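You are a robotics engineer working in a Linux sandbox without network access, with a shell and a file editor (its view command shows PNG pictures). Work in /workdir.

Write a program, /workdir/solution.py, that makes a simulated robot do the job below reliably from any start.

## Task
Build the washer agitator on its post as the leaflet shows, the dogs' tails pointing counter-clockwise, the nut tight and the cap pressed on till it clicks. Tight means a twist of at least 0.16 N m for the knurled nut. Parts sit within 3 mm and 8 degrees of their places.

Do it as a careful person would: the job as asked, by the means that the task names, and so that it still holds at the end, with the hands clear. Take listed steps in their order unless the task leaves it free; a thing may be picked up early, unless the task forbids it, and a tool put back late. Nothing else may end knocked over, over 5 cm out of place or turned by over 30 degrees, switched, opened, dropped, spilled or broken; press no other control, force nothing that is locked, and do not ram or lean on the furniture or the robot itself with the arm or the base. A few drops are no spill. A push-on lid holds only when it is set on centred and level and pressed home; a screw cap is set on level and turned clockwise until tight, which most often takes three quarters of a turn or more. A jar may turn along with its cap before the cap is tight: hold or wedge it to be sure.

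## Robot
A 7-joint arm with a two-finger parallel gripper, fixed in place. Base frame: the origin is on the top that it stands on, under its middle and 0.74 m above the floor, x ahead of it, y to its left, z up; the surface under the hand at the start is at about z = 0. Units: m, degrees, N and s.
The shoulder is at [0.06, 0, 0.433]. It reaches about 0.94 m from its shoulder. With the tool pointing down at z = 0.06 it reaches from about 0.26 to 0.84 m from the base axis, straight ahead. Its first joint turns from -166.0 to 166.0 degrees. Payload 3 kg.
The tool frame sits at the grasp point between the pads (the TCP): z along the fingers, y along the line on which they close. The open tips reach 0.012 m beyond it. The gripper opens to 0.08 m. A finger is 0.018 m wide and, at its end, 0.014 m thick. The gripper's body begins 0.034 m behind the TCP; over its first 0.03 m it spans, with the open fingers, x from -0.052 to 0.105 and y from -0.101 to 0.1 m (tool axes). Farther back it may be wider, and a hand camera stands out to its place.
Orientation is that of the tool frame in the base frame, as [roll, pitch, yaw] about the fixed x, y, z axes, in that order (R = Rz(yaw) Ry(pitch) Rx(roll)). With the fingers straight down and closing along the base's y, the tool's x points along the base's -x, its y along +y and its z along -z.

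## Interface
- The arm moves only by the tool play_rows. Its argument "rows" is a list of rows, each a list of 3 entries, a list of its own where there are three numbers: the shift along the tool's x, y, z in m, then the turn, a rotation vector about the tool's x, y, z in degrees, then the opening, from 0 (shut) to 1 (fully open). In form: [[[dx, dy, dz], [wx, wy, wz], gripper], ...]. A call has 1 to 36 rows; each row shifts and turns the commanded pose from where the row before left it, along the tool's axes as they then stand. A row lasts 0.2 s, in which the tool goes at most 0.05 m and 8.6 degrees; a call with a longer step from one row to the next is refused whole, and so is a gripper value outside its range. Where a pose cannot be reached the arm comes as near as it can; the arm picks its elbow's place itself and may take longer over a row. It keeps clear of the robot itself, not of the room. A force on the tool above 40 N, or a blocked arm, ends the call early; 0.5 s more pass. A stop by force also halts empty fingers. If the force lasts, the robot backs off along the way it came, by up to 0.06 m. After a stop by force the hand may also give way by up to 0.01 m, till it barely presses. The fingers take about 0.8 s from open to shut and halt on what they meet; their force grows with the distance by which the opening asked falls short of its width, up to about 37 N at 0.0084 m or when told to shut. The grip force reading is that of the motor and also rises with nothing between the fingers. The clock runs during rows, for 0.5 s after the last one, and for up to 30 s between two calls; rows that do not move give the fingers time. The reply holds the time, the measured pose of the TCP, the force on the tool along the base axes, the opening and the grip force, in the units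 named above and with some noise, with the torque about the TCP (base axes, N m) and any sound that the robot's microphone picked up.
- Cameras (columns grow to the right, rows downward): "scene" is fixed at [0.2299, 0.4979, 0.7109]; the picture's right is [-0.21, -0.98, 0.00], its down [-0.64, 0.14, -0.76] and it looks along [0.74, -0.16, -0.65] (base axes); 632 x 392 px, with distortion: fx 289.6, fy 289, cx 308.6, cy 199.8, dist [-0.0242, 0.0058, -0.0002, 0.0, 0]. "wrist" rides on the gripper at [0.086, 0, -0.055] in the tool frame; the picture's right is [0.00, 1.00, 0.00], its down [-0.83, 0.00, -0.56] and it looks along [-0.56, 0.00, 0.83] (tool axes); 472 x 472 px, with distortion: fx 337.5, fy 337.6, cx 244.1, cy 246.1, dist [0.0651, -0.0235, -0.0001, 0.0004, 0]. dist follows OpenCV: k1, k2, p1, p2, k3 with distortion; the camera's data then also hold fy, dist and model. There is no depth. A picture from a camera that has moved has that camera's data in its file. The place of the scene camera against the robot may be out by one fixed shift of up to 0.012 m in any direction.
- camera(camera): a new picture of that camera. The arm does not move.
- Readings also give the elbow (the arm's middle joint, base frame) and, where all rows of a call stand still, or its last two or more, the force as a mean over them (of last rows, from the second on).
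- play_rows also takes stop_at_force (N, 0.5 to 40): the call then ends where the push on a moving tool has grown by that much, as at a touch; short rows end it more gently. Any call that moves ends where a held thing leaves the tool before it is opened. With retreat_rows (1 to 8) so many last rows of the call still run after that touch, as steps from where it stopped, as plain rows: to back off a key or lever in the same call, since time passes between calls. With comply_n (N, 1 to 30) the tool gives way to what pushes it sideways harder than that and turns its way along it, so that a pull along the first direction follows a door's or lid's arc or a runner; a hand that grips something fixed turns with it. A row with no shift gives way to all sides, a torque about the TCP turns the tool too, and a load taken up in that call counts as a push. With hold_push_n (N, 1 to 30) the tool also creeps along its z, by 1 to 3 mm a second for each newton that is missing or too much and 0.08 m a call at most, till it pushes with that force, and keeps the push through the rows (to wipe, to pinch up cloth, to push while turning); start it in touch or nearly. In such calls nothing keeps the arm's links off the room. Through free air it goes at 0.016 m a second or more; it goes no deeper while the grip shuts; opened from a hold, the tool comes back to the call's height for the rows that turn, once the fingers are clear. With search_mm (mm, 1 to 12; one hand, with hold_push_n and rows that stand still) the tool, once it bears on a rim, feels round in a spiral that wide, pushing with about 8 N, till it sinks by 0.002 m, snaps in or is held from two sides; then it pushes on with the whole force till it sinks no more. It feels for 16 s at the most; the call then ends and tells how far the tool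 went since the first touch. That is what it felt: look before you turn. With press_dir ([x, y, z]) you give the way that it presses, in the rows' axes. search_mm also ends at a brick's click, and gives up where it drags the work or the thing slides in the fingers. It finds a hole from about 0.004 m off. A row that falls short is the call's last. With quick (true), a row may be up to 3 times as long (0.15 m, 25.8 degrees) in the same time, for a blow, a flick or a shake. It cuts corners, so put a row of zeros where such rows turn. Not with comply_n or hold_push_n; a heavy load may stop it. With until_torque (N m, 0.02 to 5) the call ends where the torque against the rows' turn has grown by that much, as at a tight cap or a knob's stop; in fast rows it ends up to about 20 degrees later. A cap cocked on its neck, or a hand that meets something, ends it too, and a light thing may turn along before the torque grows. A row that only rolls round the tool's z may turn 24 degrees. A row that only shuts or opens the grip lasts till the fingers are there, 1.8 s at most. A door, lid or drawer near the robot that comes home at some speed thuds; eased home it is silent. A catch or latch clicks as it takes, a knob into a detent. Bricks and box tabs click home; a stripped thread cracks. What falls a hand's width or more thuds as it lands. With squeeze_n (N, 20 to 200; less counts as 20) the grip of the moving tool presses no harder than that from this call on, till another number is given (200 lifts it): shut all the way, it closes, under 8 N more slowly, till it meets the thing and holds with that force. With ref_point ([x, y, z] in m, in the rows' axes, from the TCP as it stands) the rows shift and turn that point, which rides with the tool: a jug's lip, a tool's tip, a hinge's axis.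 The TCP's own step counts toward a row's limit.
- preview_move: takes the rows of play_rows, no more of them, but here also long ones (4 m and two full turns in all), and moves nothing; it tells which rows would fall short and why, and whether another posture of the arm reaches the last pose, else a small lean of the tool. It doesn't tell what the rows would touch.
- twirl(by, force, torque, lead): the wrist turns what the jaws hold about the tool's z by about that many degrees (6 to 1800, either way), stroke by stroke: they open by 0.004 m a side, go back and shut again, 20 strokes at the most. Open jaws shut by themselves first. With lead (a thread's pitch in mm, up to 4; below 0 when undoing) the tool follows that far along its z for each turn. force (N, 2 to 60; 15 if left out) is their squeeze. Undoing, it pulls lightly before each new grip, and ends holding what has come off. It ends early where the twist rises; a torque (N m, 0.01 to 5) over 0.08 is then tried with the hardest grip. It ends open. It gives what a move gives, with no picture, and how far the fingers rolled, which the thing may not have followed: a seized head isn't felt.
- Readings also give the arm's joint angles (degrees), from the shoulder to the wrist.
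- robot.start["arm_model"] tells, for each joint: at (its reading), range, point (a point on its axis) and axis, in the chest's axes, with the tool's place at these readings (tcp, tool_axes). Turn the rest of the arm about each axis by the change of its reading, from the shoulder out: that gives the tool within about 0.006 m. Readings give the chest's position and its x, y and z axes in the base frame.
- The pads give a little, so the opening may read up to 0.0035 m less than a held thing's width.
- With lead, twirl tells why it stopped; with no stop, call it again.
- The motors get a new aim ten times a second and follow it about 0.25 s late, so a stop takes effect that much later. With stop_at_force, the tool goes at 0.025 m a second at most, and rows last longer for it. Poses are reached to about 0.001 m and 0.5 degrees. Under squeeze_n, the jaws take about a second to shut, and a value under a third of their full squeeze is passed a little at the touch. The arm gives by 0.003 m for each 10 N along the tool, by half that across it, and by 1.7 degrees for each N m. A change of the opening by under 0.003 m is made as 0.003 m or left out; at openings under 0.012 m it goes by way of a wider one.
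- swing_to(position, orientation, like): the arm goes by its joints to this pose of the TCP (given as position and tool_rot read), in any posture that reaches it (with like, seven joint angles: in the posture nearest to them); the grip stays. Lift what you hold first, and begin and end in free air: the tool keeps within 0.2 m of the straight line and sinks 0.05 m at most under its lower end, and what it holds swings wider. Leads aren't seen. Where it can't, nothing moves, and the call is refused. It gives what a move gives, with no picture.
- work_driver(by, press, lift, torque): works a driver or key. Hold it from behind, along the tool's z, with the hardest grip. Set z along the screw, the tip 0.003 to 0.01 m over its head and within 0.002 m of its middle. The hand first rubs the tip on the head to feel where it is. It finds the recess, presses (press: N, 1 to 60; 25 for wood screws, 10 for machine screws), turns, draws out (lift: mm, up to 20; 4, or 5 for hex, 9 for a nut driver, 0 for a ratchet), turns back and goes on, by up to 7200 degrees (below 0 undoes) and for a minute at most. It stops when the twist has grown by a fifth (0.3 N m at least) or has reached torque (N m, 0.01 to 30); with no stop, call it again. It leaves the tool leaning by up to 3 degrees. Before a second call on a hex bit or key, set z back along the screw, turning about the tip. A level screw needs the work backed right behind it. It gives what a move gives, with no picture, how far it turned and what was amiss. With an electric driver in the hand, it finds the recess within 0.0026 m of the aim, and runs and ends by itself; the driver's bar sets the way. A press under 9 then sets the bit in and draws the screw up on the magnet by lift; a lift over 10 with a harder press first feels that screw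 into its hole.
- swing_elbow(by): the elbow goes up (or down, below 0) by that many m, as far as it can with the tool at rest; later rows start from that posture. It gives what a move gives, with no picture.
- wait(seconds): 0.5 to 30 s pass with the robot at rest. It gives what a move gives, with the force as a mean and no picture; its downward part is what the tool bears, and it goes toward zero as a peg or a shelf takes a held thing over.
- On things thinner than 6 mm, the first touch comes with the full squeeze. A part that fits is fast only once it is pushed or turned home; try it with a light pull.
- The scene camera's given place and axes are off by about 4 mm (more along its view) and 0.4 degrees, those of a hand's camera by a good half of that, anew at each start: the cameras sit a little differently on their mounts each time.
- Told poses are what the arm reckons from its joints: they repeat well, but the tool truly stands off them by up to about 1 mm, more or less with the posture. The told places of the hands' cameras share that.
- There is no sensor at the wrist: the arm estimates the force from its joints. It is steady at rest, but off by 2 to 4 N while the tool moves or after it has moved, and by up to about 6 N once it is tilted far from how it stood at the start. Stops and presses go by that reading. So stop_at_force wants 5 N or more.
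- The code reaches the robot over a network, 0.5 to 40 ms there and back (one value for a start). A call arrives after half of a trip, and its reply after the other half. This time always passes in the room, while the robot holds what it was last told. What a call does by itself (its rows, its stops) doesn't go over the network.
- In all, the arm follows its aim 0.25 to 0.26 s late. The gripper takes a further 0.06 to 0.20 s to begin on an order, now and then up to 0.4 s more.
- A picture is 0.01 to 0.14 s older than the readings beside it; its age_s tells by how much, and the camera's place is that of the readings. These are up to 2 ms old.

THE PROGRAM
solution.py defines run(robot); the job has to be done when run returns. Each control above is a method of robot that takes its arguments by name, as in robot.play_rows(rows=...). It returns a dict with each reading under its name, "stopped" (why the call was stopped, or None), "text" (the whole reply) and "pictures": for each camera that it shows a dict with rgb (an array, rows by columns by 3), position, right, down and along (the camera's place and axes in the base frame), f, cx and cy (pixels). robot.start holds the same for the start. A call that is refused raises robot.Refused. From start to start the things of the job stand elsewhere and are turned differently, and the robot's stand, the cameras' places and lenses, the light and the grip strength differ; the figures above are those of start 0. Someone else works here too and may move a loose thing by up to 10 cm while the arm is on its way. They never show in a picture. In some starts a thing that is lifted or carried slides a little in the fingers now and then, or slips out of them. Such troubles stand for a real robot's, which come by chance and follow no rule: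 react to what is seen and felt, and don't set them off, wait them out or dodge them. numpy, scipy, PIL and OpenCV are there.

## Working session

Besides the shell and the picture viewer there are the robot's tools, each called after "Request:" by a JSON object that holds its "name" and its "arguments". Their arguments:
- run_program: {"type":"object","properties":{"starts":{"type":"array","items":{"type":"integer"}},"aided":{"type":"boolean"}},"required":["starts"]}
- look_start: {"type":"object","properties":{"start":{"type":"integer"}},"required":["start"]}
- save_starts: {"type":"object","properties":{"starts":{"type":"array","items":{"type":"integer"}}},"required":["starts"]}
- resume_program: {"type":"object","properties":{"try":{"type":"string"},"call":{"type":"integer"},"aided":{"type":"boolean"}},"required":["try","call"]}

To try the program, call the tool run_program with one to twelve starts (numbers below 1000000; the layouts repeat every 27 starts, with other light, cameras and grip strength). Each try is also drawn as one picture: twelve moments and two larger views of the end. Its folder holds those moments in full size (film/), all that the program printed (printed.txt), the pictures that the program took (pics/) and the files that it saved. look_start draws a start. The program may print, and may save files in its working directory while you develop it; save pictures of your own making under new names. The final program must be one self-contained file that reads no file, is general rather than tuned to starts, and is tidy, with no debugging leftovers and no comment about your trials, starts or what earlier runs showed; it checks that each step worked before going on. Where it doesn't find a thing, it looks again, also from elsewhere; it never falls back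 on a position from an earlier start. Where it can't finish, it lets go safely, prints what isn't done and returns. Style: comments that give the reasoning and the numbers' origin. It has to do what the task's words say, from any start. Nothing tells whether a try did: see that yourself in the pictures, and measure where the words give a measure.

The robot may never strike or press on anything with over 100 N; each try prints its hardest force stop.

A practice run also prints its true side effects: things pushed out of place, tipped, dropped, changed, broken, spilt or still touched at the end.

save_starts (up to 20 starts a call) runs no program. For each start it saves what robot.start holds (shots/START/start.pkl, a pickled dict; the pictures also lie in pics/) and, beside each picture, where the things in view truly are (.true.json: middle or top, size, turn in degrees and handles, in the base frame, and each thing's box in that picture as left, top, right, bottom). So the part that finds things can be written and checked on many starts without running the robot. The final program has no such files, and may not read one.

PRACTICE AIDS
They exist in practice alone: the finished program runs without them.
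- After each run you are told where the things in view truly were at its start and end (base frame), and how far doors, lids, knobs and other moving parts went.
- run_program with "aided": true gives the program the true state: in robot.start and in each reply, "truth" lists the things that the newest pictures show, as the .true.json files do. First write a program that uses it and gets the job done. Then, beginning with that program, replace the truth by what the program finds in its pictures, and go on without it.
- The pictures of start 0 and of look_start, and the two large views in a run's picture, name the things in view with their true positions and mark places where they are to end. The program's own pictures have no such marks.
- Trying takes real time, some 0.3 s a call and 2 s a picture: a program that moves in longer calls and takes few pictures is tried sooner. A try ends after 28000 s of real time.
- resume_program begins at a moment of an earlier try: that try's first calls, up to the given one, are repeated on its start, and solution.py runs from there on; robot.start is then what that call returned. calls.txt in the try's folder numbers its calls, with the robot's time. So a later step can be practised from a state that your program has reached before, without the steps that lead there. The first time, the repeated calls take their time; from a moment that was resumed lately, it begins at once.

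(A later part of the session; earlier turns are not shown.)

```bash
cd /workdir; ls; wc -l src/*; cat src/a_head.py src/b_arm.py
```

```text
__pycache__
dev
pics
runs
shots
solution.py
src
start0
tmp
  111 src/a_head.py
  329 src/b_arm.py
  144 src/c_picture.py
  192 src/d_fit.py
  139 src/e_parts.py
  289 src/f_bench.py
  525 src/g_job.py
 1729 total
"""Builds the washer agitator on its post, in the order of the leaflet:
bearing ring, ratchet cam, four dogs, dog keeper, spiral auger, knurled nut, cap.

The hand camera finds the base and the parts. Each part is looked at again just before it is
gripped, is measured in the hand together with the place it goes to, is lowered under a force
guard and is looked at once more after the hand has let go.

Lengths are in metres and angles in radians, unless a name or a comment says otherwise.
"""
import itertools
from contextlib import suppress
from dataclasses import dataclass, replace
from functools import cached_property

import cv2
import numpy as np
from scipy.spatial import cKDTree
from scipy.spatial.transform import Rotation

UP = np.array([0.0, 0.0, 1.0])
DEG = np.pi / 180


class Trouble(Exception):
    """Something did not go as planned; the message says what."""


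# ---------------------------------------------------------------------------------------------
# Geometry
# ---------------------------------------------------------------------------------------------

def level(angle):
    """The level unit vector(s) at this angle from the base's x axis."""
    return np.stack([np.cos(angle), np.sin(angle), np.zeros_like(angle, dtype=float)], axis=-1)


def bearing(vector):
    return np.arctan2(vector[1], vector[0])


def wrap(angle, period=2 * np.pi):
    return (angle + period / 2) % period - period / 2


def turn(rotation_vector):
    return Rotation.from_rotvec(rotation_vector).as_matrix()


def turn_vector(matrix):
    return Rotation.from_matrix(matrix).as_rotvec()


def level_distance(a, b):
    return np.hypot(a[0] - b[0], a[1] - b[1])


def ramp(value, low, high):
    """0 at low, 1 at high, straight in between."""
    return np.clip((value - low) / (high - low), 0, 1)


@dataclass
class Pose:
    """A place p and axes R (as columns). a * b chains poses; a(points) maps points."""
    p: np.ndarray
    R: np.ndarray

    @staticmethod
    def upright(place, yaw=0.0):
        return Pose(np.array(place, float), turn(UP * yaw))

    def __mul__(self, other):
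        return Pose(self.p + self.R @ other.p, self.R @ other.R)

    def __call__(self, points):
        return np.asarray(points, float) @ self.R.T + self.p

    def inverse(self):
        return Pose(-self.R.T @ self.p, self.R.T)

    def shifted(self, by):
        return Pose(self.p + by, self.R)

    def raised(self, by):
        return self.shifted(UP * by)

    def at_height(self, z):
        return self.raised(z - self.p[2])

    @property
    def yaw(self):
        return bearing(self.R[:, 0])

    @property
    def lean(self):
        """The angle between the pose's z axis and the vertical."""
        return np.arccos(np.clip(self.R[2, 2], -1, 1))


def hand_axes(heading, tilt):
    """Tool axes with the fingers closing level. The camera's side of the hand faces `heading`;
    `tilt` leans the hand away from that side, which lifts the camera over the work."""
    ahead = level(heading)
    x = np.cos(tilt) * ahead + np.sin(tilt) * UP
    z = np.sin(tilt) * ahead - np.cos(tilt) * UP
    return np.column_stack([x, np.cross(z, x), z])


def heading_and_tilt(axes):
    return bearing(np.cross(UP, axes[:, 1])), np.arcsin(np.clip(axes[2, 0], -1, 1))


# ---------------------------------------------------------------------------------------------
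# The arm: its joints, the room that it needs, and its moves
# ---------------------------------------------------------------------------------------------

FULL_OPENING = 0.08
UNSEEN_HEIGHT = 0.29  # until the table has been seen, the hand stays over its tallest thing, the leaflet


class Kinematics:
    """The arm's model from robot.start, for many postures at once."""

    def __init__(self, start):
        model, chest = start["arm_model"], np.array(start["chest position"], float)
        self.at = np.radians(model["at"])
        self.low, self.high = np.radians(model["range"]).T
        self.points = np.array(model["point"]) + chest
        self.axes = np.array(model["axis"]) / np.linalg.norm(model["axis"], axis=1)[:, None]
        self.tool = Pose(np.array(model["tcp"]) + chest, turn(turn_vector(np.transpose(model["tool_axes"]))))
        self.shoulder = self.points[0]

    def forward(self, joints):
        """The TCP's places and axes, and each joint's point and axis."""
        R, p = np.tile(np.eye(3), (len(joints), 1, 1)), np.zeros((len(joints), 3))
        points, axes = [], []
        for point, axis, angle in zip(self.points, self.axes, (joints - self.at).T):
            points.append(p + R @ point)
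            axes.append(R @ axis)
            R = R @ turn(angle[:, None] * axis)
            p = points[-1] - R @ point
        return p + R @ self.tool.p, R @ self.tool.R, np.stack(points, 1), np.stack(axes, 1)

    def azimuth(self, place):
        return bearing(place - self.shoulder)

    def radius(self, place):
        return level_distance(place, self.shoulder)

    def solve(self, poses, seeds):
        """The posture nearest to each seed that reaches each pose, and its ease: 1 where it is far
        from the joints' limits and from losing a direction of motion, 0 where there is none."""
        places, axes = np.array([pose.p for pose in poses]), np.array([pose.R for pose in poses])
        joints = np.array(seeds, float)
        freedom = np.array([1, 1, 0.15, 1, 1, 1, 1])  # the third joint swings the elbow down: spare it
        for _ in range(30):
            p, R, points, directions = self.forward(joints)
            # 0.3 m for each radian makes turns and shifts comparable.
            error = np.hstack([places - p, 0.3 * turn_vector(axes @ R.transpose(0, 2, 1))])
            slopes = np.concatenate([np.cross(directions, p[:, None] - points), 0.3 * directions], 2)
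            spared = slopes * freedom[:, None]
            step = freedom * (spared @ np.linalg.solve(spared.transpose(0, 2, 1) @ spared + 2e-5 * np.eye(6),
                                                       error[..., None]))[..., 0]
            step *= np.minimum(1, 0.4 / np.maximum(np.abs(step).max(axis=1, keepdims=True), 1e-9))
            joints = np.clip(joints + step, self.low, self.high)
        slack = np.minimum(joints - self.low, self.high - joints).min(axis=1)
        weakest = np.linalg.svd(slopes, compute_uv=False)[:, -1]
        ease = np.minimum(ramp(slack, 1 * DEG, 15 * DEG), ramp(weakest, 0.015, 0.06))
        return joints, ease * (np.linalg.norm(error, axis=1) < 3e-4)

    def seeds(self, pose):
        """Rough elbow-up postures for a pose: the forearm unrolled, and rolled either way."""
        azimuth, middle = self.azimuth(pose.p), (self.low[6] + self.high[6]) / 2
        # The last joint stands at 0 with the camera toward the robot; a rolled forearm takes a share of its turn.
        roll = azimuth + np.pi - heading_and_tilt(pose.R)[0]
        return [[azimuth, 25 * DEG, 0, 110 * DEG, forearm, 35 * DEG, middle + wrap(roll - 0.9 * forearm - middle)]
                for forearm in (0, 80 * DEG, -80 * DEG)]


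def hand_boxes(opening):
    """The hand as boxes (pose in the tool frame, half sizes), from its given spans and from side views."""
    def box(middle, half, pitch=0.0):
        return Pose(np.array(middle), turn([0, pitch * DEG, 0])), np.array(half)

    boxes = [box((0, 0, -0.067), (0.019, 0.102, 0.033)),  # body
             box((0, 0, -0.120), (0.042, 0.042, 0.035)),  # flange
             box((-0.041, 0, -0.062), (0.012, 0.018, 0.020)),  # block on the side without the camera
             box((0.089, 0, -0.064), (0.016, 0.016, 0.012), -34),  # camera
             box((0.050, 0, -0.085), (0.030, 0.006, 0.006), -22)]  # its bracket
    for side in (-1, 1):
        boxes += [box((0, side * (opening / 2 + 0.007), 0.001), (0.009, 0.007, 0.011)),
                  box((0, side * (opening / 2 + 0.017), -0.022), (0.011, 0.011, 0.012))]
    return boxes


BOX_CORNERS = np.array([(x, y, z) for x in (-1, 1) for y in (-1, 1) for z in (-1, 1)])


def cylinder_points(radius, low, high, spacing=0.008):
    """Points on the wall and the top of an upright cylinder."""
    rings = [(radius, z) for z in np.linspace(low, high, 2 + int((high - low) / spacing))]
    rings += [(r, high) for r in np.arange(0, radius, spacing * 1.5)]
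    return np.vstack([level(np.linspace(0, 2 * np.pi, 4 + int(2 * np.pi * r / spacing), endpoint=False)) * r + UP * z
                      for r, z in rings])


def sheet_points(corner, side_a, side_b, spacing):
    a, b = (np.linspace(0, 1, 2 + int(np.linalg.norm(side) / spacing))[:, None] * side for side in (side_a, side_b))
    return (np.asarray(corner) + a[:, None] + b[None]).reshape(-1, 3)


def distance_to_line(points, a, b):
    """How near the points come to the stretch from a to b."""
    share = np.clip((points - a) @ (b - a) / np.sum((b - a) ** 2), 0, 1)
    return np.linalg.norm(points - a - share[:, None] * (b - a), axis=1).min()


class Room:
    """What the arm must keep clear of: named clouds of points, a floor, and walls."""

    def __init__(self, kinematics):
        self.kinematics = kinematics
        self.floor = UNSEEN_HEIGHT
        self.walls = []  # for each a point on it, its normal toward the robot, and its height
        # The robot's own stand, as the hand camera shows it: a plate over the table, and the first links.
        plate = [sheet_points((-0.20, -0.145, z), (0.355, 0, 0), (0, 0.36, 0), 0.018) for z in (0.07, 0.10)]
        self.clouds = {"stand": np.vstack(plate + [cylinder_points(0.08, 0.10, 0.40, 0.03) + kinematics.shoulder * [1, 1, 0]])}

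    def points(self, skip=()):
        return np.vstack([cloud for name, cloud in self.clouds.items() if name not in skip])

    def clearance(self, poses, joints, opening, skip=(), load=()):
        """For each pose, the least distance of the hand, the forearm and the load from anything.
        The load is a list of cylinders in the tool frame. It and the fingers may come down to the floor."""
        points = self.points(skip)
        boxes = hand_boxes(opening)
        corners = np.vstack([frame(BOX_CORNERS * half) for frame, half in boxes[:5]])
        result = []
        for pose, link, axis in zip(poses, *self.kinematics.forward(np.asarray(joints))[2:]):
            near = pose.inverse()(points[np.linalg.norm(points - pose([0, 0, -0.05]), axis=1) < 0.2])
            gaps = [0.1, pose(corners)[:, 2].min() - self.floor]
            for frame, half in boxes:
                gaps.append(np.linalg.norm(np.maximum(np.abs(frame.inverse()(near)) - half, 0), axis=1).min(initial=1))
            for frame, radius, low, high in load:
                x, y, z = frame.inverse()(near).T
                gaps.append(np.hypot(np.maximum(np.hypot(x, y) - radius, 0), z - np.clip(z, low, high)).min(initial=1))
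            # The wrist and the forearm as capsules, with the links' radii. The forearm holds the wrist from one side.
            back, wrist, elbow, fork = pose([0, 0, -0.24]), link[5], link[3], link[5] + 0.08 * axis[5]
            for a, b, radius in ((pose([0, 0, -0.16]), back, 0.052), (link[6], wrist, 0.06), (wrist, elbow, 0.065),
                                 (fork, fork - 0.15 * axis[4], 0.052)):
                gaps += [distance_to_line(points, a, b) - radius, min(a[2], b[2]) - radius - self.floor]
            for point, normal, height in self.walls:
                for ends, radius in ((pose(corners), 0.0), (np.array([back, wrist, elbow, fork]), 0.07)):
                    gaps.append(np.maximum((ends - point) @ normal, ends[:, 2] - height).min() - radius)
            result.append(min(gaps))
        return np.array(result)


def between(a, b, step, angle=7 * DEG):
    """Poses from just after a up to b, at most `step` and `angle` apart."""
    swing = turn_vector(b.R @ a.R.T)
    count = int(np.ceil(max(np.linalg.norm(b.p - a.p) / step, np.linalg.norm(swing) / angle, 1e-6)))
    return [Pose(a.p + (b.p - a.p) * k / count, turn(swing * k / count) @ a.R) for k in range(1, count + 1)]


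@dataclass
class Approach:
    """Poses that the hand goes through in straight lines, from a free one in to the work."""
    poses: list
    cost: float = 0.0
    joints: np.ndarray = None  # the posture at the first pose, once it is planned
    label: object = None


class Arm:
    """The robot with its last readings. Rows count from the commanded pose, so that is kept as `aim`."""

    def __init__(self, robot):
        self.robot = robot
        self.kinematics = Kinematics(robot.start)
        self.room = Room(self.kinematics)
        self.sounds = ""  # all that has been heard since this was last emptied
        self.read(robot.start)
        self.aim = self.pose
        self.asked_opening = FULL_OPENING
        self.load = ()
        self.variety = 0.0  # chance costs up to this size make a retry take another way
        self.chance = np.random.default_rng(0)
        self.hub = None  # a high pose and its posture from which the whole table can be reached
        self.told_mount = self.kinematics.tool.inverse() * Picture(robot.start["pictures"]["wrist"]).camera
        self.mount = self.told_mount

    def read(self, reply):
        self.reply = reply
        self.pose = Pose(np.array(reply["position"], float),
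                         Rotation.from_euler("xyz", reply["tool_rot"], degrees=True).as_matrix())
        self.joints = np.radians(reply["joint angles"])
        self.opening, self.grip_force = reply["opening"], reply["grasp_force"]
        self.sounds += reply.get("heard", "")

    def call(self, control, **arguments):
        """Uses one of the robot's controls. Gives the reason for a stop, or None."""
        try:
            self.read(getattr(self.robot, control)(**arguments))
        except self.robot.Refused as refusal:
            self.aim = self.pose
            raise Trouble(f"{control} was refused ({refusal})") from refusal
        return self.reply["stopped"]

    def look(self):
        picture = Picture(self.robot.camera(camera="wrist")["pictures"]["wrist"], self.mount, self.told_mount, self.opening)
        self.pose = picture.tool  # the arm may have settled since its last reading
        return picture

    def play(self, poses, **options):
        """One row for each pose. Gives the reason for a stop, or None."""
        for first in range(0, len(poses), 36):
            rows = []
            for pose in poses[first:first + 36]:
                step = self.aim.inverse() * pose
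                rows.append([step.p.tolist(), np.degrees(turn_vector(step.R)).tolist(), self.asked_opening / FULL_OPENING])
                self.aim = pose
            stopped = self.call("play_rows", rows=rows, **options)
            if stopped or "hold_push_n" in options:
                self.aim = self.pose
            if stopped:
                return stopped
        return None

    def move(self, *goals, step=0.02, **options):
        """Straight moves through free air, ending at rest."""
        poses = [self.aim]
        for goal in goals:
            poses += between(poses[-1], goal, step)
        self.check_arrival(self.play(poses[1:] + poses[-1:] * 2, **options))

    def check_arrival(self, stopped):
        off = self.aim.inverse() * self.pose
        miss, twist = np.linalg.norm(off.p), np.linalg.norm(turn_vector(off.R))
        if stopped or miss > 0.0015 or twist > 1 * DEG:  # more than the arm's own scatter: the aim has been lost
            self.aim = self.pose
        if stopped or miss > 0.005 or twist > 3 * DEG:
            raise Trouble(f"a move was cut short ({stopped or 'out of reach'})")

    def set_opening(self, opening, **options):
        self.asked_opening = opening
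        self.play([self.aim], **options)

    def swing(self, goal, joints, halvings=3):
        """Goes by the joints. swing_to refuses some long ways; their halves it takes."""
        way = np.linspace(self.joints, joints, 9)
        places, axes = self.kinematics.forward(way)[:2]
        try:
            stopped = self.call("swing_to", position=goal.p.tolist(), like=np.degrees(joints).tolist(),
                                orientation=Rotation.from_matrix(goal.R).as_euler("xyz", degrees=True).tolist())
        except Trouble:
            if not halvings:
                raise
            self.swing(Pose(places[4], axes[4]), way[4], halvings - 1)
            self.swing(goal, joints, halvings - 1)
        else:
            self.aim = goal
            self.check_arrival(stopped)

    def choose(self, approaches, opening, skip=()):
        """The approach that is easiest for the arm and clearest of other things, or None."""
        kin = self.kinematics
        tries = [(approach, seed) for approach in approaches for seed in kin.seeds(approach.poses[0])]
        if not tries:
            return None
        postures, ease = [[seed for _, seed in tries]], 1.0
        for stage in range(len(approaches[0].poses)):
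            joints, stage_ease = kin.solve([approach.poses[stage] for approach, _ in tries], postures[-1])
            if stage:  # a posture that changes much on the short way in is near a flip of the wrist
                stage_ease = stage_ease * ramp(-np.abs(joints - postures[-1]).max(axis=1), -50 * DEG, -25 * DEG)
            postures.append(joints)
            ease = np.minimum(ease, stage_ease)
        postures = np.stack(postures[1:], axis=1)
        first = postures[:, 0]
        costs = (np.array([approach.cost for approach, _ in tries]) + 3 * (1 - ease) + 0.3 * first[:, 4] ** 2
                 + 3 * np.abs(first[:, 2]) + 0.1 * np.abs(first - self.joints).max(axis=1)
                 + self.variety * self.chance.random(len(tries)))
        best = None
        for k in np.argsort(costs):
            if best is not None and costs[k] > best.cost:
                break
            if ease[k] <= 0:
                continue
            approach = tries[k][0]
            poses, joints = approach.poses[:1], [first[k]]
            for stage, goal in enumerate(approach.poses[1:]):
                leg = between(poses[-1], goal, 0.02)
                poses = poses + leg
                joints += list(np.linspace(*postures[k, stage:stage + 2], len(leg) + 1)[1:])
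            gap = self.room.clearance(poses, joints, opening, skip).min()
            cost = costs[k] + 3 * ramp(-gap, -0.012, -0.003)
            if gap > 0.003 and (best is None or cost < best.cost):
                best = Approach(approach.poses, cost, first[k], approach.label)
        return best

    def is_clear(self, pose):
        """Whether a pose near the present one can be reached and is clear of all things."""
        joints, ease = self.kinematics.solve([pose], [self.joints])
        return ease[0] > 0 and self.room.clearance([pose], joints, self.asked_opening)[0] > 0.002

    def least_gap(self, first, last):
        """How near the arm and its load come to anything between two postures."""
        joints = np.linspace(first, last, 2 + int(np.abs(last - first).max() / (2 * DEG)))
        poses = [Pose(p, R) for p, R in zip(*self.kinematics.forward(joints)[:2])]
        lowest = [pose.p[2] - 0.015 for pose in poses]
        lowest += [(pose * frame).p[2] - radius * np.sin((pose * frame).lean) for pose in poses for frame, radius, _, _ in self.load[:1]]
        gaps = self.room.clearance(poses, joints, max(self.opening, self.asked_opening), load=self.load)
        return min(gaps.min(), min(lowest) - self.room.floor)

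    def route(self, goal, goal_joints):
        """Up, across and down: the lowest such way that is clear, as a list of (pose, posture); or None."""
        start = self.aim
        lowest = min(start.p[2], goal.p[2])
        for height in [lowest] + [z for z in (0.10, 0.14, 0.18, 0.22, 0.27, 0.33, 0.42) if z > lowest]:
            a, b = (pose.at_height(max(height, pose.p[2])) for pose in (start, goal))
            (first, last), ease = self.kinematics.solve([a, b], [self.joints, goal_joints])
            rises, sinks = start.p[2] < height, goal.p[2] < height
            if (rises and ease[0] <= 0) or (sinks and ease[1] <= 0):
                continue
            # The short legs begin or end near the work; the long one is known only as well as the arm's model.
            legs = ((first, last, 0.018), (self.joints, first, 0.002), (last, goal_joints, 0.002))
            if all(self.least_gap(p, q) > margin for p, q, margin in legs):
                return [(a, first)] * int(rises) + [(b, last)] + [(goal, goal_joints)] * int(sinks)
        return None

    def travel(self, approach):
        """Goes to the first pose of a planned approach; by way of the hub if there is no direct way."""
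        goal = (approach.poses[0], approach.joints)
        direct = self.route(*goal)
        for stop in [goal] if direct or self.hub is None else [self.hub, goal]:
            way = direct or self.route(*stop)
            if way is None:
                raise Trouble("there is no clear way for the arm")
            for pose, joints in way:
                self.swing(pose, joints)
```

```bash
cd /workdir; cat src/c_picture.py src/d_fit.py
```

```text
# ---------------------------------------------------------------------------------------------
# Pictures, and the coarse search for things on the table
# ---------------------------------------------------------------------------------------------

class Picture:
    """One picture with its lens and its camera's pose (x right, y down, z along the view)."""

    def __init__(self, data, mount=None, told_mount=None, opening=None):
        self.rgb = np.asarray(data["rgb"], np.float32)
        self.focal = np.array([data["f"], data.get("fy", data["f"])], float)
        self.middle = np.array([data["cx"], data["cy"]], float)
        self.dist = np.array(data.get("dist", np.zeros(5)), float)
        axes = turn(turn_vector(np.column_stack([data["right"], data["down"], data["along"]])))
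        self.camera = Pose(np.array(data["position"], float), axes)
        self.usable = np.ones(self.rgb.shape[:2], np.float32)
        self.tool = None
        if mount is not None:
            # The camera's told pose has more digits than the tool's, so the tool's comes from it.
            self.tool = self.camera * told_mount.inverse()
            self.camera = self.tool * mount
            self.hide_fingers(opening)

    def project(self, points, camera=None):
        """Pixels of points in the base frame. What is behind or far beside the view lands outside."""
        camera = camera or self.camera
        seen = (points - camera.p) @ camera.R
        depth = np.maximum(seen[..., 2], 1e-6)
        x, y = np.clip(seen[..., 0] / depth, -1.5, 1.5), np.clip(seen[..., 1] / depth, -1.5, 1.5)
        k1, k2, p1, p2, k3 = self.dist
        r2 = x * x + y * y
        scale = 1 + r2 * (k1 + r2 * (k2 + r2 * k3))
        u = x * scale + 2 * p1 * x * y + p2 * (r2 + 2 * x * x)
        v = y * scale + p1 * (r2 + 2 * y * y) + 2 * p2 * x * y
        return np.stack([u, v], axis=-1) * self.focal + self.middle

    def sample(self, image, points):
        """The values of a picture-sized image at a 2-D array of points; 0 outside the picture."""
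        pixels = self.project(points).astype(np.float32)
        return cv2.remap(image, pixels[..., 0], pixels[..., 1], cv2.INTER_LINEAR)

    def hide(self, corners, margin=2):
        """Marks the outline of a convex body as unusable."""
        hull = cv2.convexHull(np.round(self.project(corners)).astype(np.int32))
        cv2.fillConvexPoly(self.usable, hull, 0)
        cv2.polylines(self.usable, [hull], True, 0, 2 * margin + 1)

    def hide_fingers(self, opening):
        for side in (-1, 1):
            for block in FINGER_BLOCKS:
                corners = [(x, side * (opening / 2 + y), z)
                           for half, inner, outer, z in block for x in (-half, half) for y in (inner, outer)]
                self.hide(self.tool(corners))

    @cached_property
    def gradients(self):
        """The change per pixel, rightward and downward, of the colours on a nearly logarithmic scale."""
        image = 1.7 * np.log(cv2.GaussianBlur(self.rgb, (0, 0), 0.7) + 25)
        return [cv2.Scharr(image, -1, *axis, scale=1 / 32) for axis in ((1, 0), (0, 1))]

    @cached_property
    def classes(self):
        """Soft masks by colour. They use log ratios against the table's own colour, so that neither
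        shade nor the camera's warm or cool cast changes them much."""
        red, green, blue = cv2.split(np.log(cv2.GaussianBlur(self.rgb, (0, 0), 0.7) + 8))
        greenness, warmth, light = green - (red + blue) / 2, red - blue, (red + green + blue) / 3
        # The table's greenness is about 0.13; grey, white and blue parts stay under 0.05.
        likely = (greenness > 0.07) & (greenness < 0.25) & (warmth > -0.05) & (warmth < 0.5) & (light > 3.5)
        if likely.sum() < 500:
            likely[:] = True
        greener, warmer, lighter = (value - np.median(value[likely]) for value in (greenness, warmth, light))
        is_green = ramp(greenness, 0.035, 0.075)
        is_blue = ramp(-warmer, 0.15, 0.3) * ramp(blue - green, -0.08, 0.0)
        is_yellow = ramp(warmer, 0.15, 0.35) * ramp(greenness, 0.08, 0.14) * ramp(lighter, -0.6, -0.3)
        # The cream keeper is nearly as green as the table, but lighter by 0.35 or more.
        is_cream = ramp(lighter / 0.45 - greener / 0.10, 0.9, 1.2) * ramp(lighter, 0.15, 0.3)
        is_table = is_green * (1 - is_blue) * (1 - is_yellow) * (1 - is_cream)
        other = (1 - is_table) * (1 - is_blue)
        black = ramp(-lighter, 0.9, 1.4)
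        classes = {
            "table": is_table * (1 - black), "blue": is_blue, "yellow": is_yellow,
            "white": other * ramp(lighter, 0.0, 0.25),
            "dark": np.maximum(other * ramp(-lighter, -0.25, 0.0), black * (1 - is_blue)),
        }
        classes["not blue"] = 1 - is_blue
        classes["not white"] = 1 - classes["white"]
        classes["not table"] = 1 - classes["table"]
        return classes


# A finger as two blocks, each given by two sections (half width in x, inner and outer y from the
# pad's face, z), in the tool frame: the padded tip, and the shank that slants out to the body.
FINGER_BLOCKS = (((0.0095, 0.0, 0.015, 0.0125), (0.0095, 0.0, 0.015, -0.010)),
                 ((0.0095, 0.006, 0.017, -0.006), (0.011, 0.010, 0.028, -0.034)))


def table_grid(middle, half, cell):
    steps = np.arange(-round(half / cell), round(half / cell) + 1) * cell
    return np.dstack([*np.meshgrid(middle[0] + steps, middle[1] + steps), np.zeros((len(steps),) * 2)])


def score_map(pictures, looks, middle, half, ground=lambda places: 0.0):
    """How much each place in a square on the table looks like a round thing, as a mean over the
    pictures that show it. `looks` lists rings about the thing's axis (colour class, inner radius,
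    outer radius, height, weight); the score is the product of their shares, each to its weight.
    `ground` gives the height of what a thing would lie on; where that is raised, it counts as table."""
    reach = max(outer for _, _, outer, _, _ in looks)
    cell = max(0.002, reach / 20)
    places, border = table_grid(middle, half + reach, cell), slice(round(reach / cell), -round(reach / cell))
    places[..., 2] = ground(places)
    total, weight = np.zeros(places.shape[:2]), np.zeros(places.shape[:2])
    for picture in pictures:
        score, shown = 1.0, 1.0
        for name, inner, outer, height, power in looks:
            size = np.arange(-np.ceil(outer / cell), np.ceil(outer / cell) + 1) * cell
            radius = np.hypot(*np.meshgrid(size, size))
            kernel = ((radius >= inner) & (radius <= outer)).astype(np.float32)
            layers = picture.sample(np.dstack([picture.usable, picture.usable * picture.classes[name]]), places + UP * height)
            if name == "table":
                layers[places[..., 2] > 0.003] = 1
            usable, matching = cv2.split(cv2.filter2D(layers, -1, kernel / kernel.sum(), borderType=cv2.BORDER_CONSTANT))
            score = score * np.clip(matching / np.maximum(usable, 1e-3), 0, 1) ** power
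            shown = shown * ramp(usable, 0.5, 0.9)
        # Near and steep views count most.
        offset = picture.camera.p - places
        quality = shown * (offset[..., 2] / np.sum(offset ** 2, axis=-1)) ** 2
        total += quality * score
        weight += quality
    return places[border, border], (total / (weight + 0.05))[border, border]


def best_places(places, score, count, apart):
    """Up to `count` (score, place) peaks that lie at least `apart` from each other."""
    score, peaks = score.copy(), []
    for _ in range(count):
        best = np.unravel_index(np.argmax(score), score.shape)
        distance = np.linalg.norm(places - places[best], axis=-1)
        top = (distance < apart / 2) * np.maximum(score - 0.8 * score[best], 0)
        if top.sum() <= 0:
            break
        peaks.append((float(score[best]), np.tensordot(top, places, 2) / top.sum()))
        score[distance < apart] = 0
    return peaks


# ---------------------------------------------------------------------------------------------
# Exact poses: a model's edges are laid on the edges in the picture
# ---------------------------------------------------------------------------------------------

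@dataclass
class Edges:
    """Points on a body's edges with the way that each edge runs. A point with a `facing` is the
    foot of a wall and shows only from that side. One that runs no way lies on a smooth face and
    shows where the view grazes it."""
    points: np.ndarray
    along: np.ndarray
    facing: np.ndarray

    def __add__(self, other):
        return Edges(*(np.vstack(pair) for pair in zip(vars(self).values(), vars(other).values())))

    def __getitem__(self, which):
        return Edges(self.points[which], self.along[which], self.facing[which])

    def placed(self, pose):
        return Edges(pose(self.points), self.along @ pose.R.T, self.facing @ pose.R.T)

    def fourfold(self):
        return sum((self.placed(Pose.upright([0, 0, 0], k * 90 * DEG)) for k in (1, 2, 3)), self)


def circle(radius, z, count, foot=0, span=(0, 360), middle=(0, 0)):
    """A level circle or arc. foot is 1 at the foot of an outer wall, -1 at that of a bore."""
    angles = (span[0] + (np.arange(count) + 0.5) / count * (span[1] - span[0])) * DEG
    return Edges(level(angles) * radius + [*middle, z], level(angles + 90 * DEG), level(angles) * foot)


def lines(corners, z, count, foot=0):
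    """The straight edges through these corners (counter-clockwise), `count` points on each."""
    corners = np.array([[x, y, z] for x, y in corners])
    share = 0.1 + 0.8 * (np.arange(count)[:, None] + 0.5) / count
    points = np.vstack([a + share * (b - a) for a, b in zip(corners, corners[1:])])
    along = np.repeat(np.diff(corners, axis=0), count, axis=0)
    along /= np.linalg.norm(along, axis=1)[:, None]
    return Edges(points, along, np.cross(along, UP) * foot)


def prism(outline, holes, height, rest):
    """The edges of a part with straight walls, from those at its foot, when it lies at the pose `rest`."""
    edges = []
    for z, face in ((0, -rest.R[:, 2]), (height, rest.R[:, 2])):
        rim, bores = (item.placed(rest * Pose.upright(UP * z)) for item in (outline, holes))
        if face[2] > 0.5:
            edges += [replace(rim, facing=0 * rim.facing), bores]
        elif face[2] < -0.5:
            edges += [rim]
        else:  # an upright face shows from its own side, but the upper part of its rim from all sides
            edges += [replace(rim, facing=(rim.facing[:, 2:] < 0.5) * face), replace(bores, facing=bores.facing + face)]
    return sum(edges[1:], edges[0])


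def wall(radius, low, high):
    """The smooth side of a cylinder."""
    return smooth_face([(radius, z, 0.0) for z in np.linspace(low, high, 4)])


def rounding(radius, z, across, up, span):
    """The smooth face that an ellipse with these half axes sweeps; span is that of its normal's slope."""
    slopes = np.arange(*span, 4) * DEG
    size = np.hypot(across * np.cos(slopes), up * np.sin(slopes))
    return smooth_face(list(zip(radius + across ** 2 * np.cos(slopes) / size, z + up ** 2 * np.sin(slopes) / size, slopes)))


def smooth_face(profile):
    """Points all round the z axis, from a profile's (radius, z, slope of the normal)."""
    out = level(np.arange(72) * 5 * DEG)
    points = np.vstack([out * radius + UP * z for radius, z, _ in profile])
    return Edges(points, np.zeros_like(points), np.vstack([out * np.cos(slope) + UP * np.sin(slope) for _, _, slope in profile]))


def in_sight(picture, pose, edges, blockers):
    """The edge points that the camera can see. Blockers are upright cylinders (pose, radius, from z, to z)."""
    points = pose(edges.points)
    to_camera = picture.camera.p - points
    to_camera /= np.linalg.norm(to_camera, axis=1)[:, None]
    smooth, toward = ~edges.along.any(axis=1), np.sum(edges.facing @ pose.R.T * to_camera, axis=1)
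    shown = np.where(smooth, np.abs(toward) < 0.04, ~edges.facing.any(axis=1) | (toward > 0.1))
    shown &= picture.sample(picture.usable, points[None])[0] > 0.99
    for frame, radius, low, high in blockers:
        start, way = frame.inverse()(points), to_camera @ frame.R
        enter, leave = (np.maximum((z - start[:, 2]) / np.maximum(way[:, 2], 1e-3), 0.0) for z in (low, high))
        nearest = -np.sum(start[:, :2] * way[:, :2], axis=1) / np.maximum(np.sum(way[:, :2] ** 2, axis=1), 1e-9)
        miss = np.linalg.norm(start[:, :2] + np.clip(nearest, enter, leave)[:, None] * way[:, :2], axis=1)
        shown &= (miss > radius) | (leave < 0.001)
    along = np.where(smooth[:, None], np.cross(edges.facing, to_camera @ pose.R), edges.along)
    return Edges(edges.points, along, edges.facing)[shown]


def pixels_and_normals(picture, pose, edges, camera=None):
    pixels = picture.project(pose(edges.points), camera)
    way = picture.project(pose(edges.points + 1e-4 * edges.along), camera) - pixels
    way /= np.maximum(np.linalg.norm(way, axis=1), 1e-9)[:, None]
    return pixels, np.column_stack([way[:, 1], -way[:, 0]])


def contrast_across(picture, pixels, normals):
    """How fast the colour changes along the normals, for a 2-D array of pixels."""
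    pixels = pixels.astype(np.float32)
    right, down = (cv2.remap(image, pixels[..., 0], pixels[..., 1], cv2.INTER_CUBIC) for image in picture.gradients)
    return np.linalg.norm(right * normals[..., :1] + down * normals[..., 1:], axis=-1)


def nearest_edges(picture, pixels, normals, reach):
    """For each pixel, the offset along its normal to the best edge within `reach` pixels, and a weight."""
    offsets = np.arange(-reach - 0.5, reach + 0.6, 0.5)
    contrast = contrast_across(picture, pixels[:, None] + offsets[None, :, None] * normals[:, None], normals[:, None])
    before, here, after = contrast[:, :-2], contrast[:, 1:-1], contrast[:, 2:]
    merit = ((here >= before) & (here > after)) * np.sqrt(here) * np.exp(-0.5 * (offsets[1:-1] / (0.7 * reach)) ** 2)
    rows, best = np.arange(len(pixels)), np.argmax(merit, axis=1)
    before, here, after = before[rows, best], here[rows, best], after[rows, best]
    fine = 0.25 * (before - after) / np.minimum(before - 2 * here + after, -1e-6)
    return offsets[1:-1][best] + np.clip(fine, -0.5, 0.5), (merit[rows, best] > 0) * ramp(here, *EDGE_CONTRAST)


# Colour change per pixel at which an edge begins to count and counts fully; grain stays below it.
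EDGE_CONTRAST = (0.06, 0.22)


def fit_edges(pictures, edges, blockers, poses_for, sigmas, start=None, reaches=(3, 2, 2)):
    """Finds the numbers x for which poses_for(x), a (camera, body) pose for each picture, lays the
    edges best. x is expected within `sigmas` of zero. Gives x and the share of edges that match."""
    sigmas = np.asarray(sigmas, float)
    x = np.zeros(len(sigmas)) if start is None else start
    for reach in reaches:
        found = []
        for picture, (camera, pose) in zip(pictures, poses_for(x)):
            shown = in_sight(picture, pose, edges, blockers(pose))
            if len(shown.points) < 8:
                return x, 0.0
            pixels, normals = pixels_and_normals(picture, pose, shown, camera)
            offsets, weights = nearest_edges(picture, pixels, normals, reach)
            found.append((shown.points, pixels + offsets[:, None] * normals, normals, weights))
        weights = np.concatenate([item[3] for item in found])

        def misses(values):
            return np.concatenate([np.sum((picture.project(pose(points), camera) - targets) * normals, axis=1)
                                   for picture, (camera, pose), (points, targets, normals, _)
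                                   in zip(pictures, poses_for(values), found)])

        for _ in range(4):
            miss = misses(x)
            slopes = np.column_stack([(misses(x + step) - miss) / 1e-2 for step in np.diag(sigmas) * 1e-2])
            trust = weights / (1 + (miss / (0.25 * reach)) ** 2) ** 2
            x = x - sigmas * np.linalg.solve(slopes.T @ (slopes * trust[:, None]) + np.eye(len(x)),
                                             slopes.T @ (trust * miss) + x / sigmas)
    return x, float(np.mean((np.abs(misses(x)) < 1.0) * ramp(weights, 0, 0.3)))


def locate(picture, kind, guess, ranges, others=(), frame=None):
    """The pose of a thing near a guess, and the share of its edges that match there. `ranges` says
    how far the guess may be off: three shifts along, and three turns about, the axes of `frame`
    (the guess itself if none is given). `others` are things that may hide it."""
    frame, ranges = frame or guess, np.asarray(ranges, float)
    inside = frame.inverse() * guess
    # The others, except wide discs, are made 1.5 mm fatter, since their places are known no better from a new side.
    hidden_by = [(axes, radius + 0.0015 * (high - low > 0.02 or radius < 0.01), low, high)
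                 for thing in others for axes, radius, low, high in thing.kind.blockers(thing.pose)]

    def pose_at(x):
        return frame * Pose(x[:3], turn(x[3:])) * inside

    def blockers(pose):
        return hidden_by + kind.blockers(pose)

    # First a grid, in steps that move the edges by about 1.5 pixels, or coarser if that is too many.
    shown = in_sight(picture, guess, kind.edges, blockers(guess))
    if len(shown.points) < 8:
        return guess, 0.0
    shown = shown[::1 + len(shown.points) // 90].placed(inside)
    pixel = np.linalg.norm(picture.camera.p - guess.p) / picture.focal[0]
    steps = 1.5 * pixel * np.array([1, 1, 1, 3 / kind.radius, 3 / kind.radius, 1.5 / kind.radius])
    while np.prod(2 * (ranges // steps) + 1) > 15000:
        steps *= 1.1
    grid = np.array(list(itertools.product(*(np.arange(-count, count + 1) * step for count, step in zip(ranges // steps, steps)))))
    axes, places = frame.R @ turn(grid[:, 3:]), frame(grid[:, :3])
    pixels, ahead = (picture.project(points @ axes.transpose(0, 2, 1) + places[:, None])
                     for points in (shown.points, shown.points + 1e-4 * shown.along))
    normals = (ahead - pixels)[..., ::-1] * [1, -1]
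    normals /= np.maximum(np.linalg.norm(normals, axis=-1, keepdims=True), 1e-9)
    scores = np.mean(np.tanh(contrast_across(picture, pixels, normals) / 0.3), axis=1)
    start = grid[np.argmax(scores - 0.02 * np.sum((grid / ranges) ** 2, axis=1))]
    x, match = fit_edges([picture], kind.edges, blockers, lambda x: [(picture.camera, pose_at(x))], ranges / 2, start)
    # A few edges match anywhere, so a pose at which the others hide most of the thing counts for less.
    pose = pose_at(x)
    seen, unhidden = (len(in_sight(picture, pose, kind.edges, by).points) for by in (blockers(pose), kind.blockers(pose)))
    return pose, match * min(1.0, seen / (0.6 * unhidden + 1))
```

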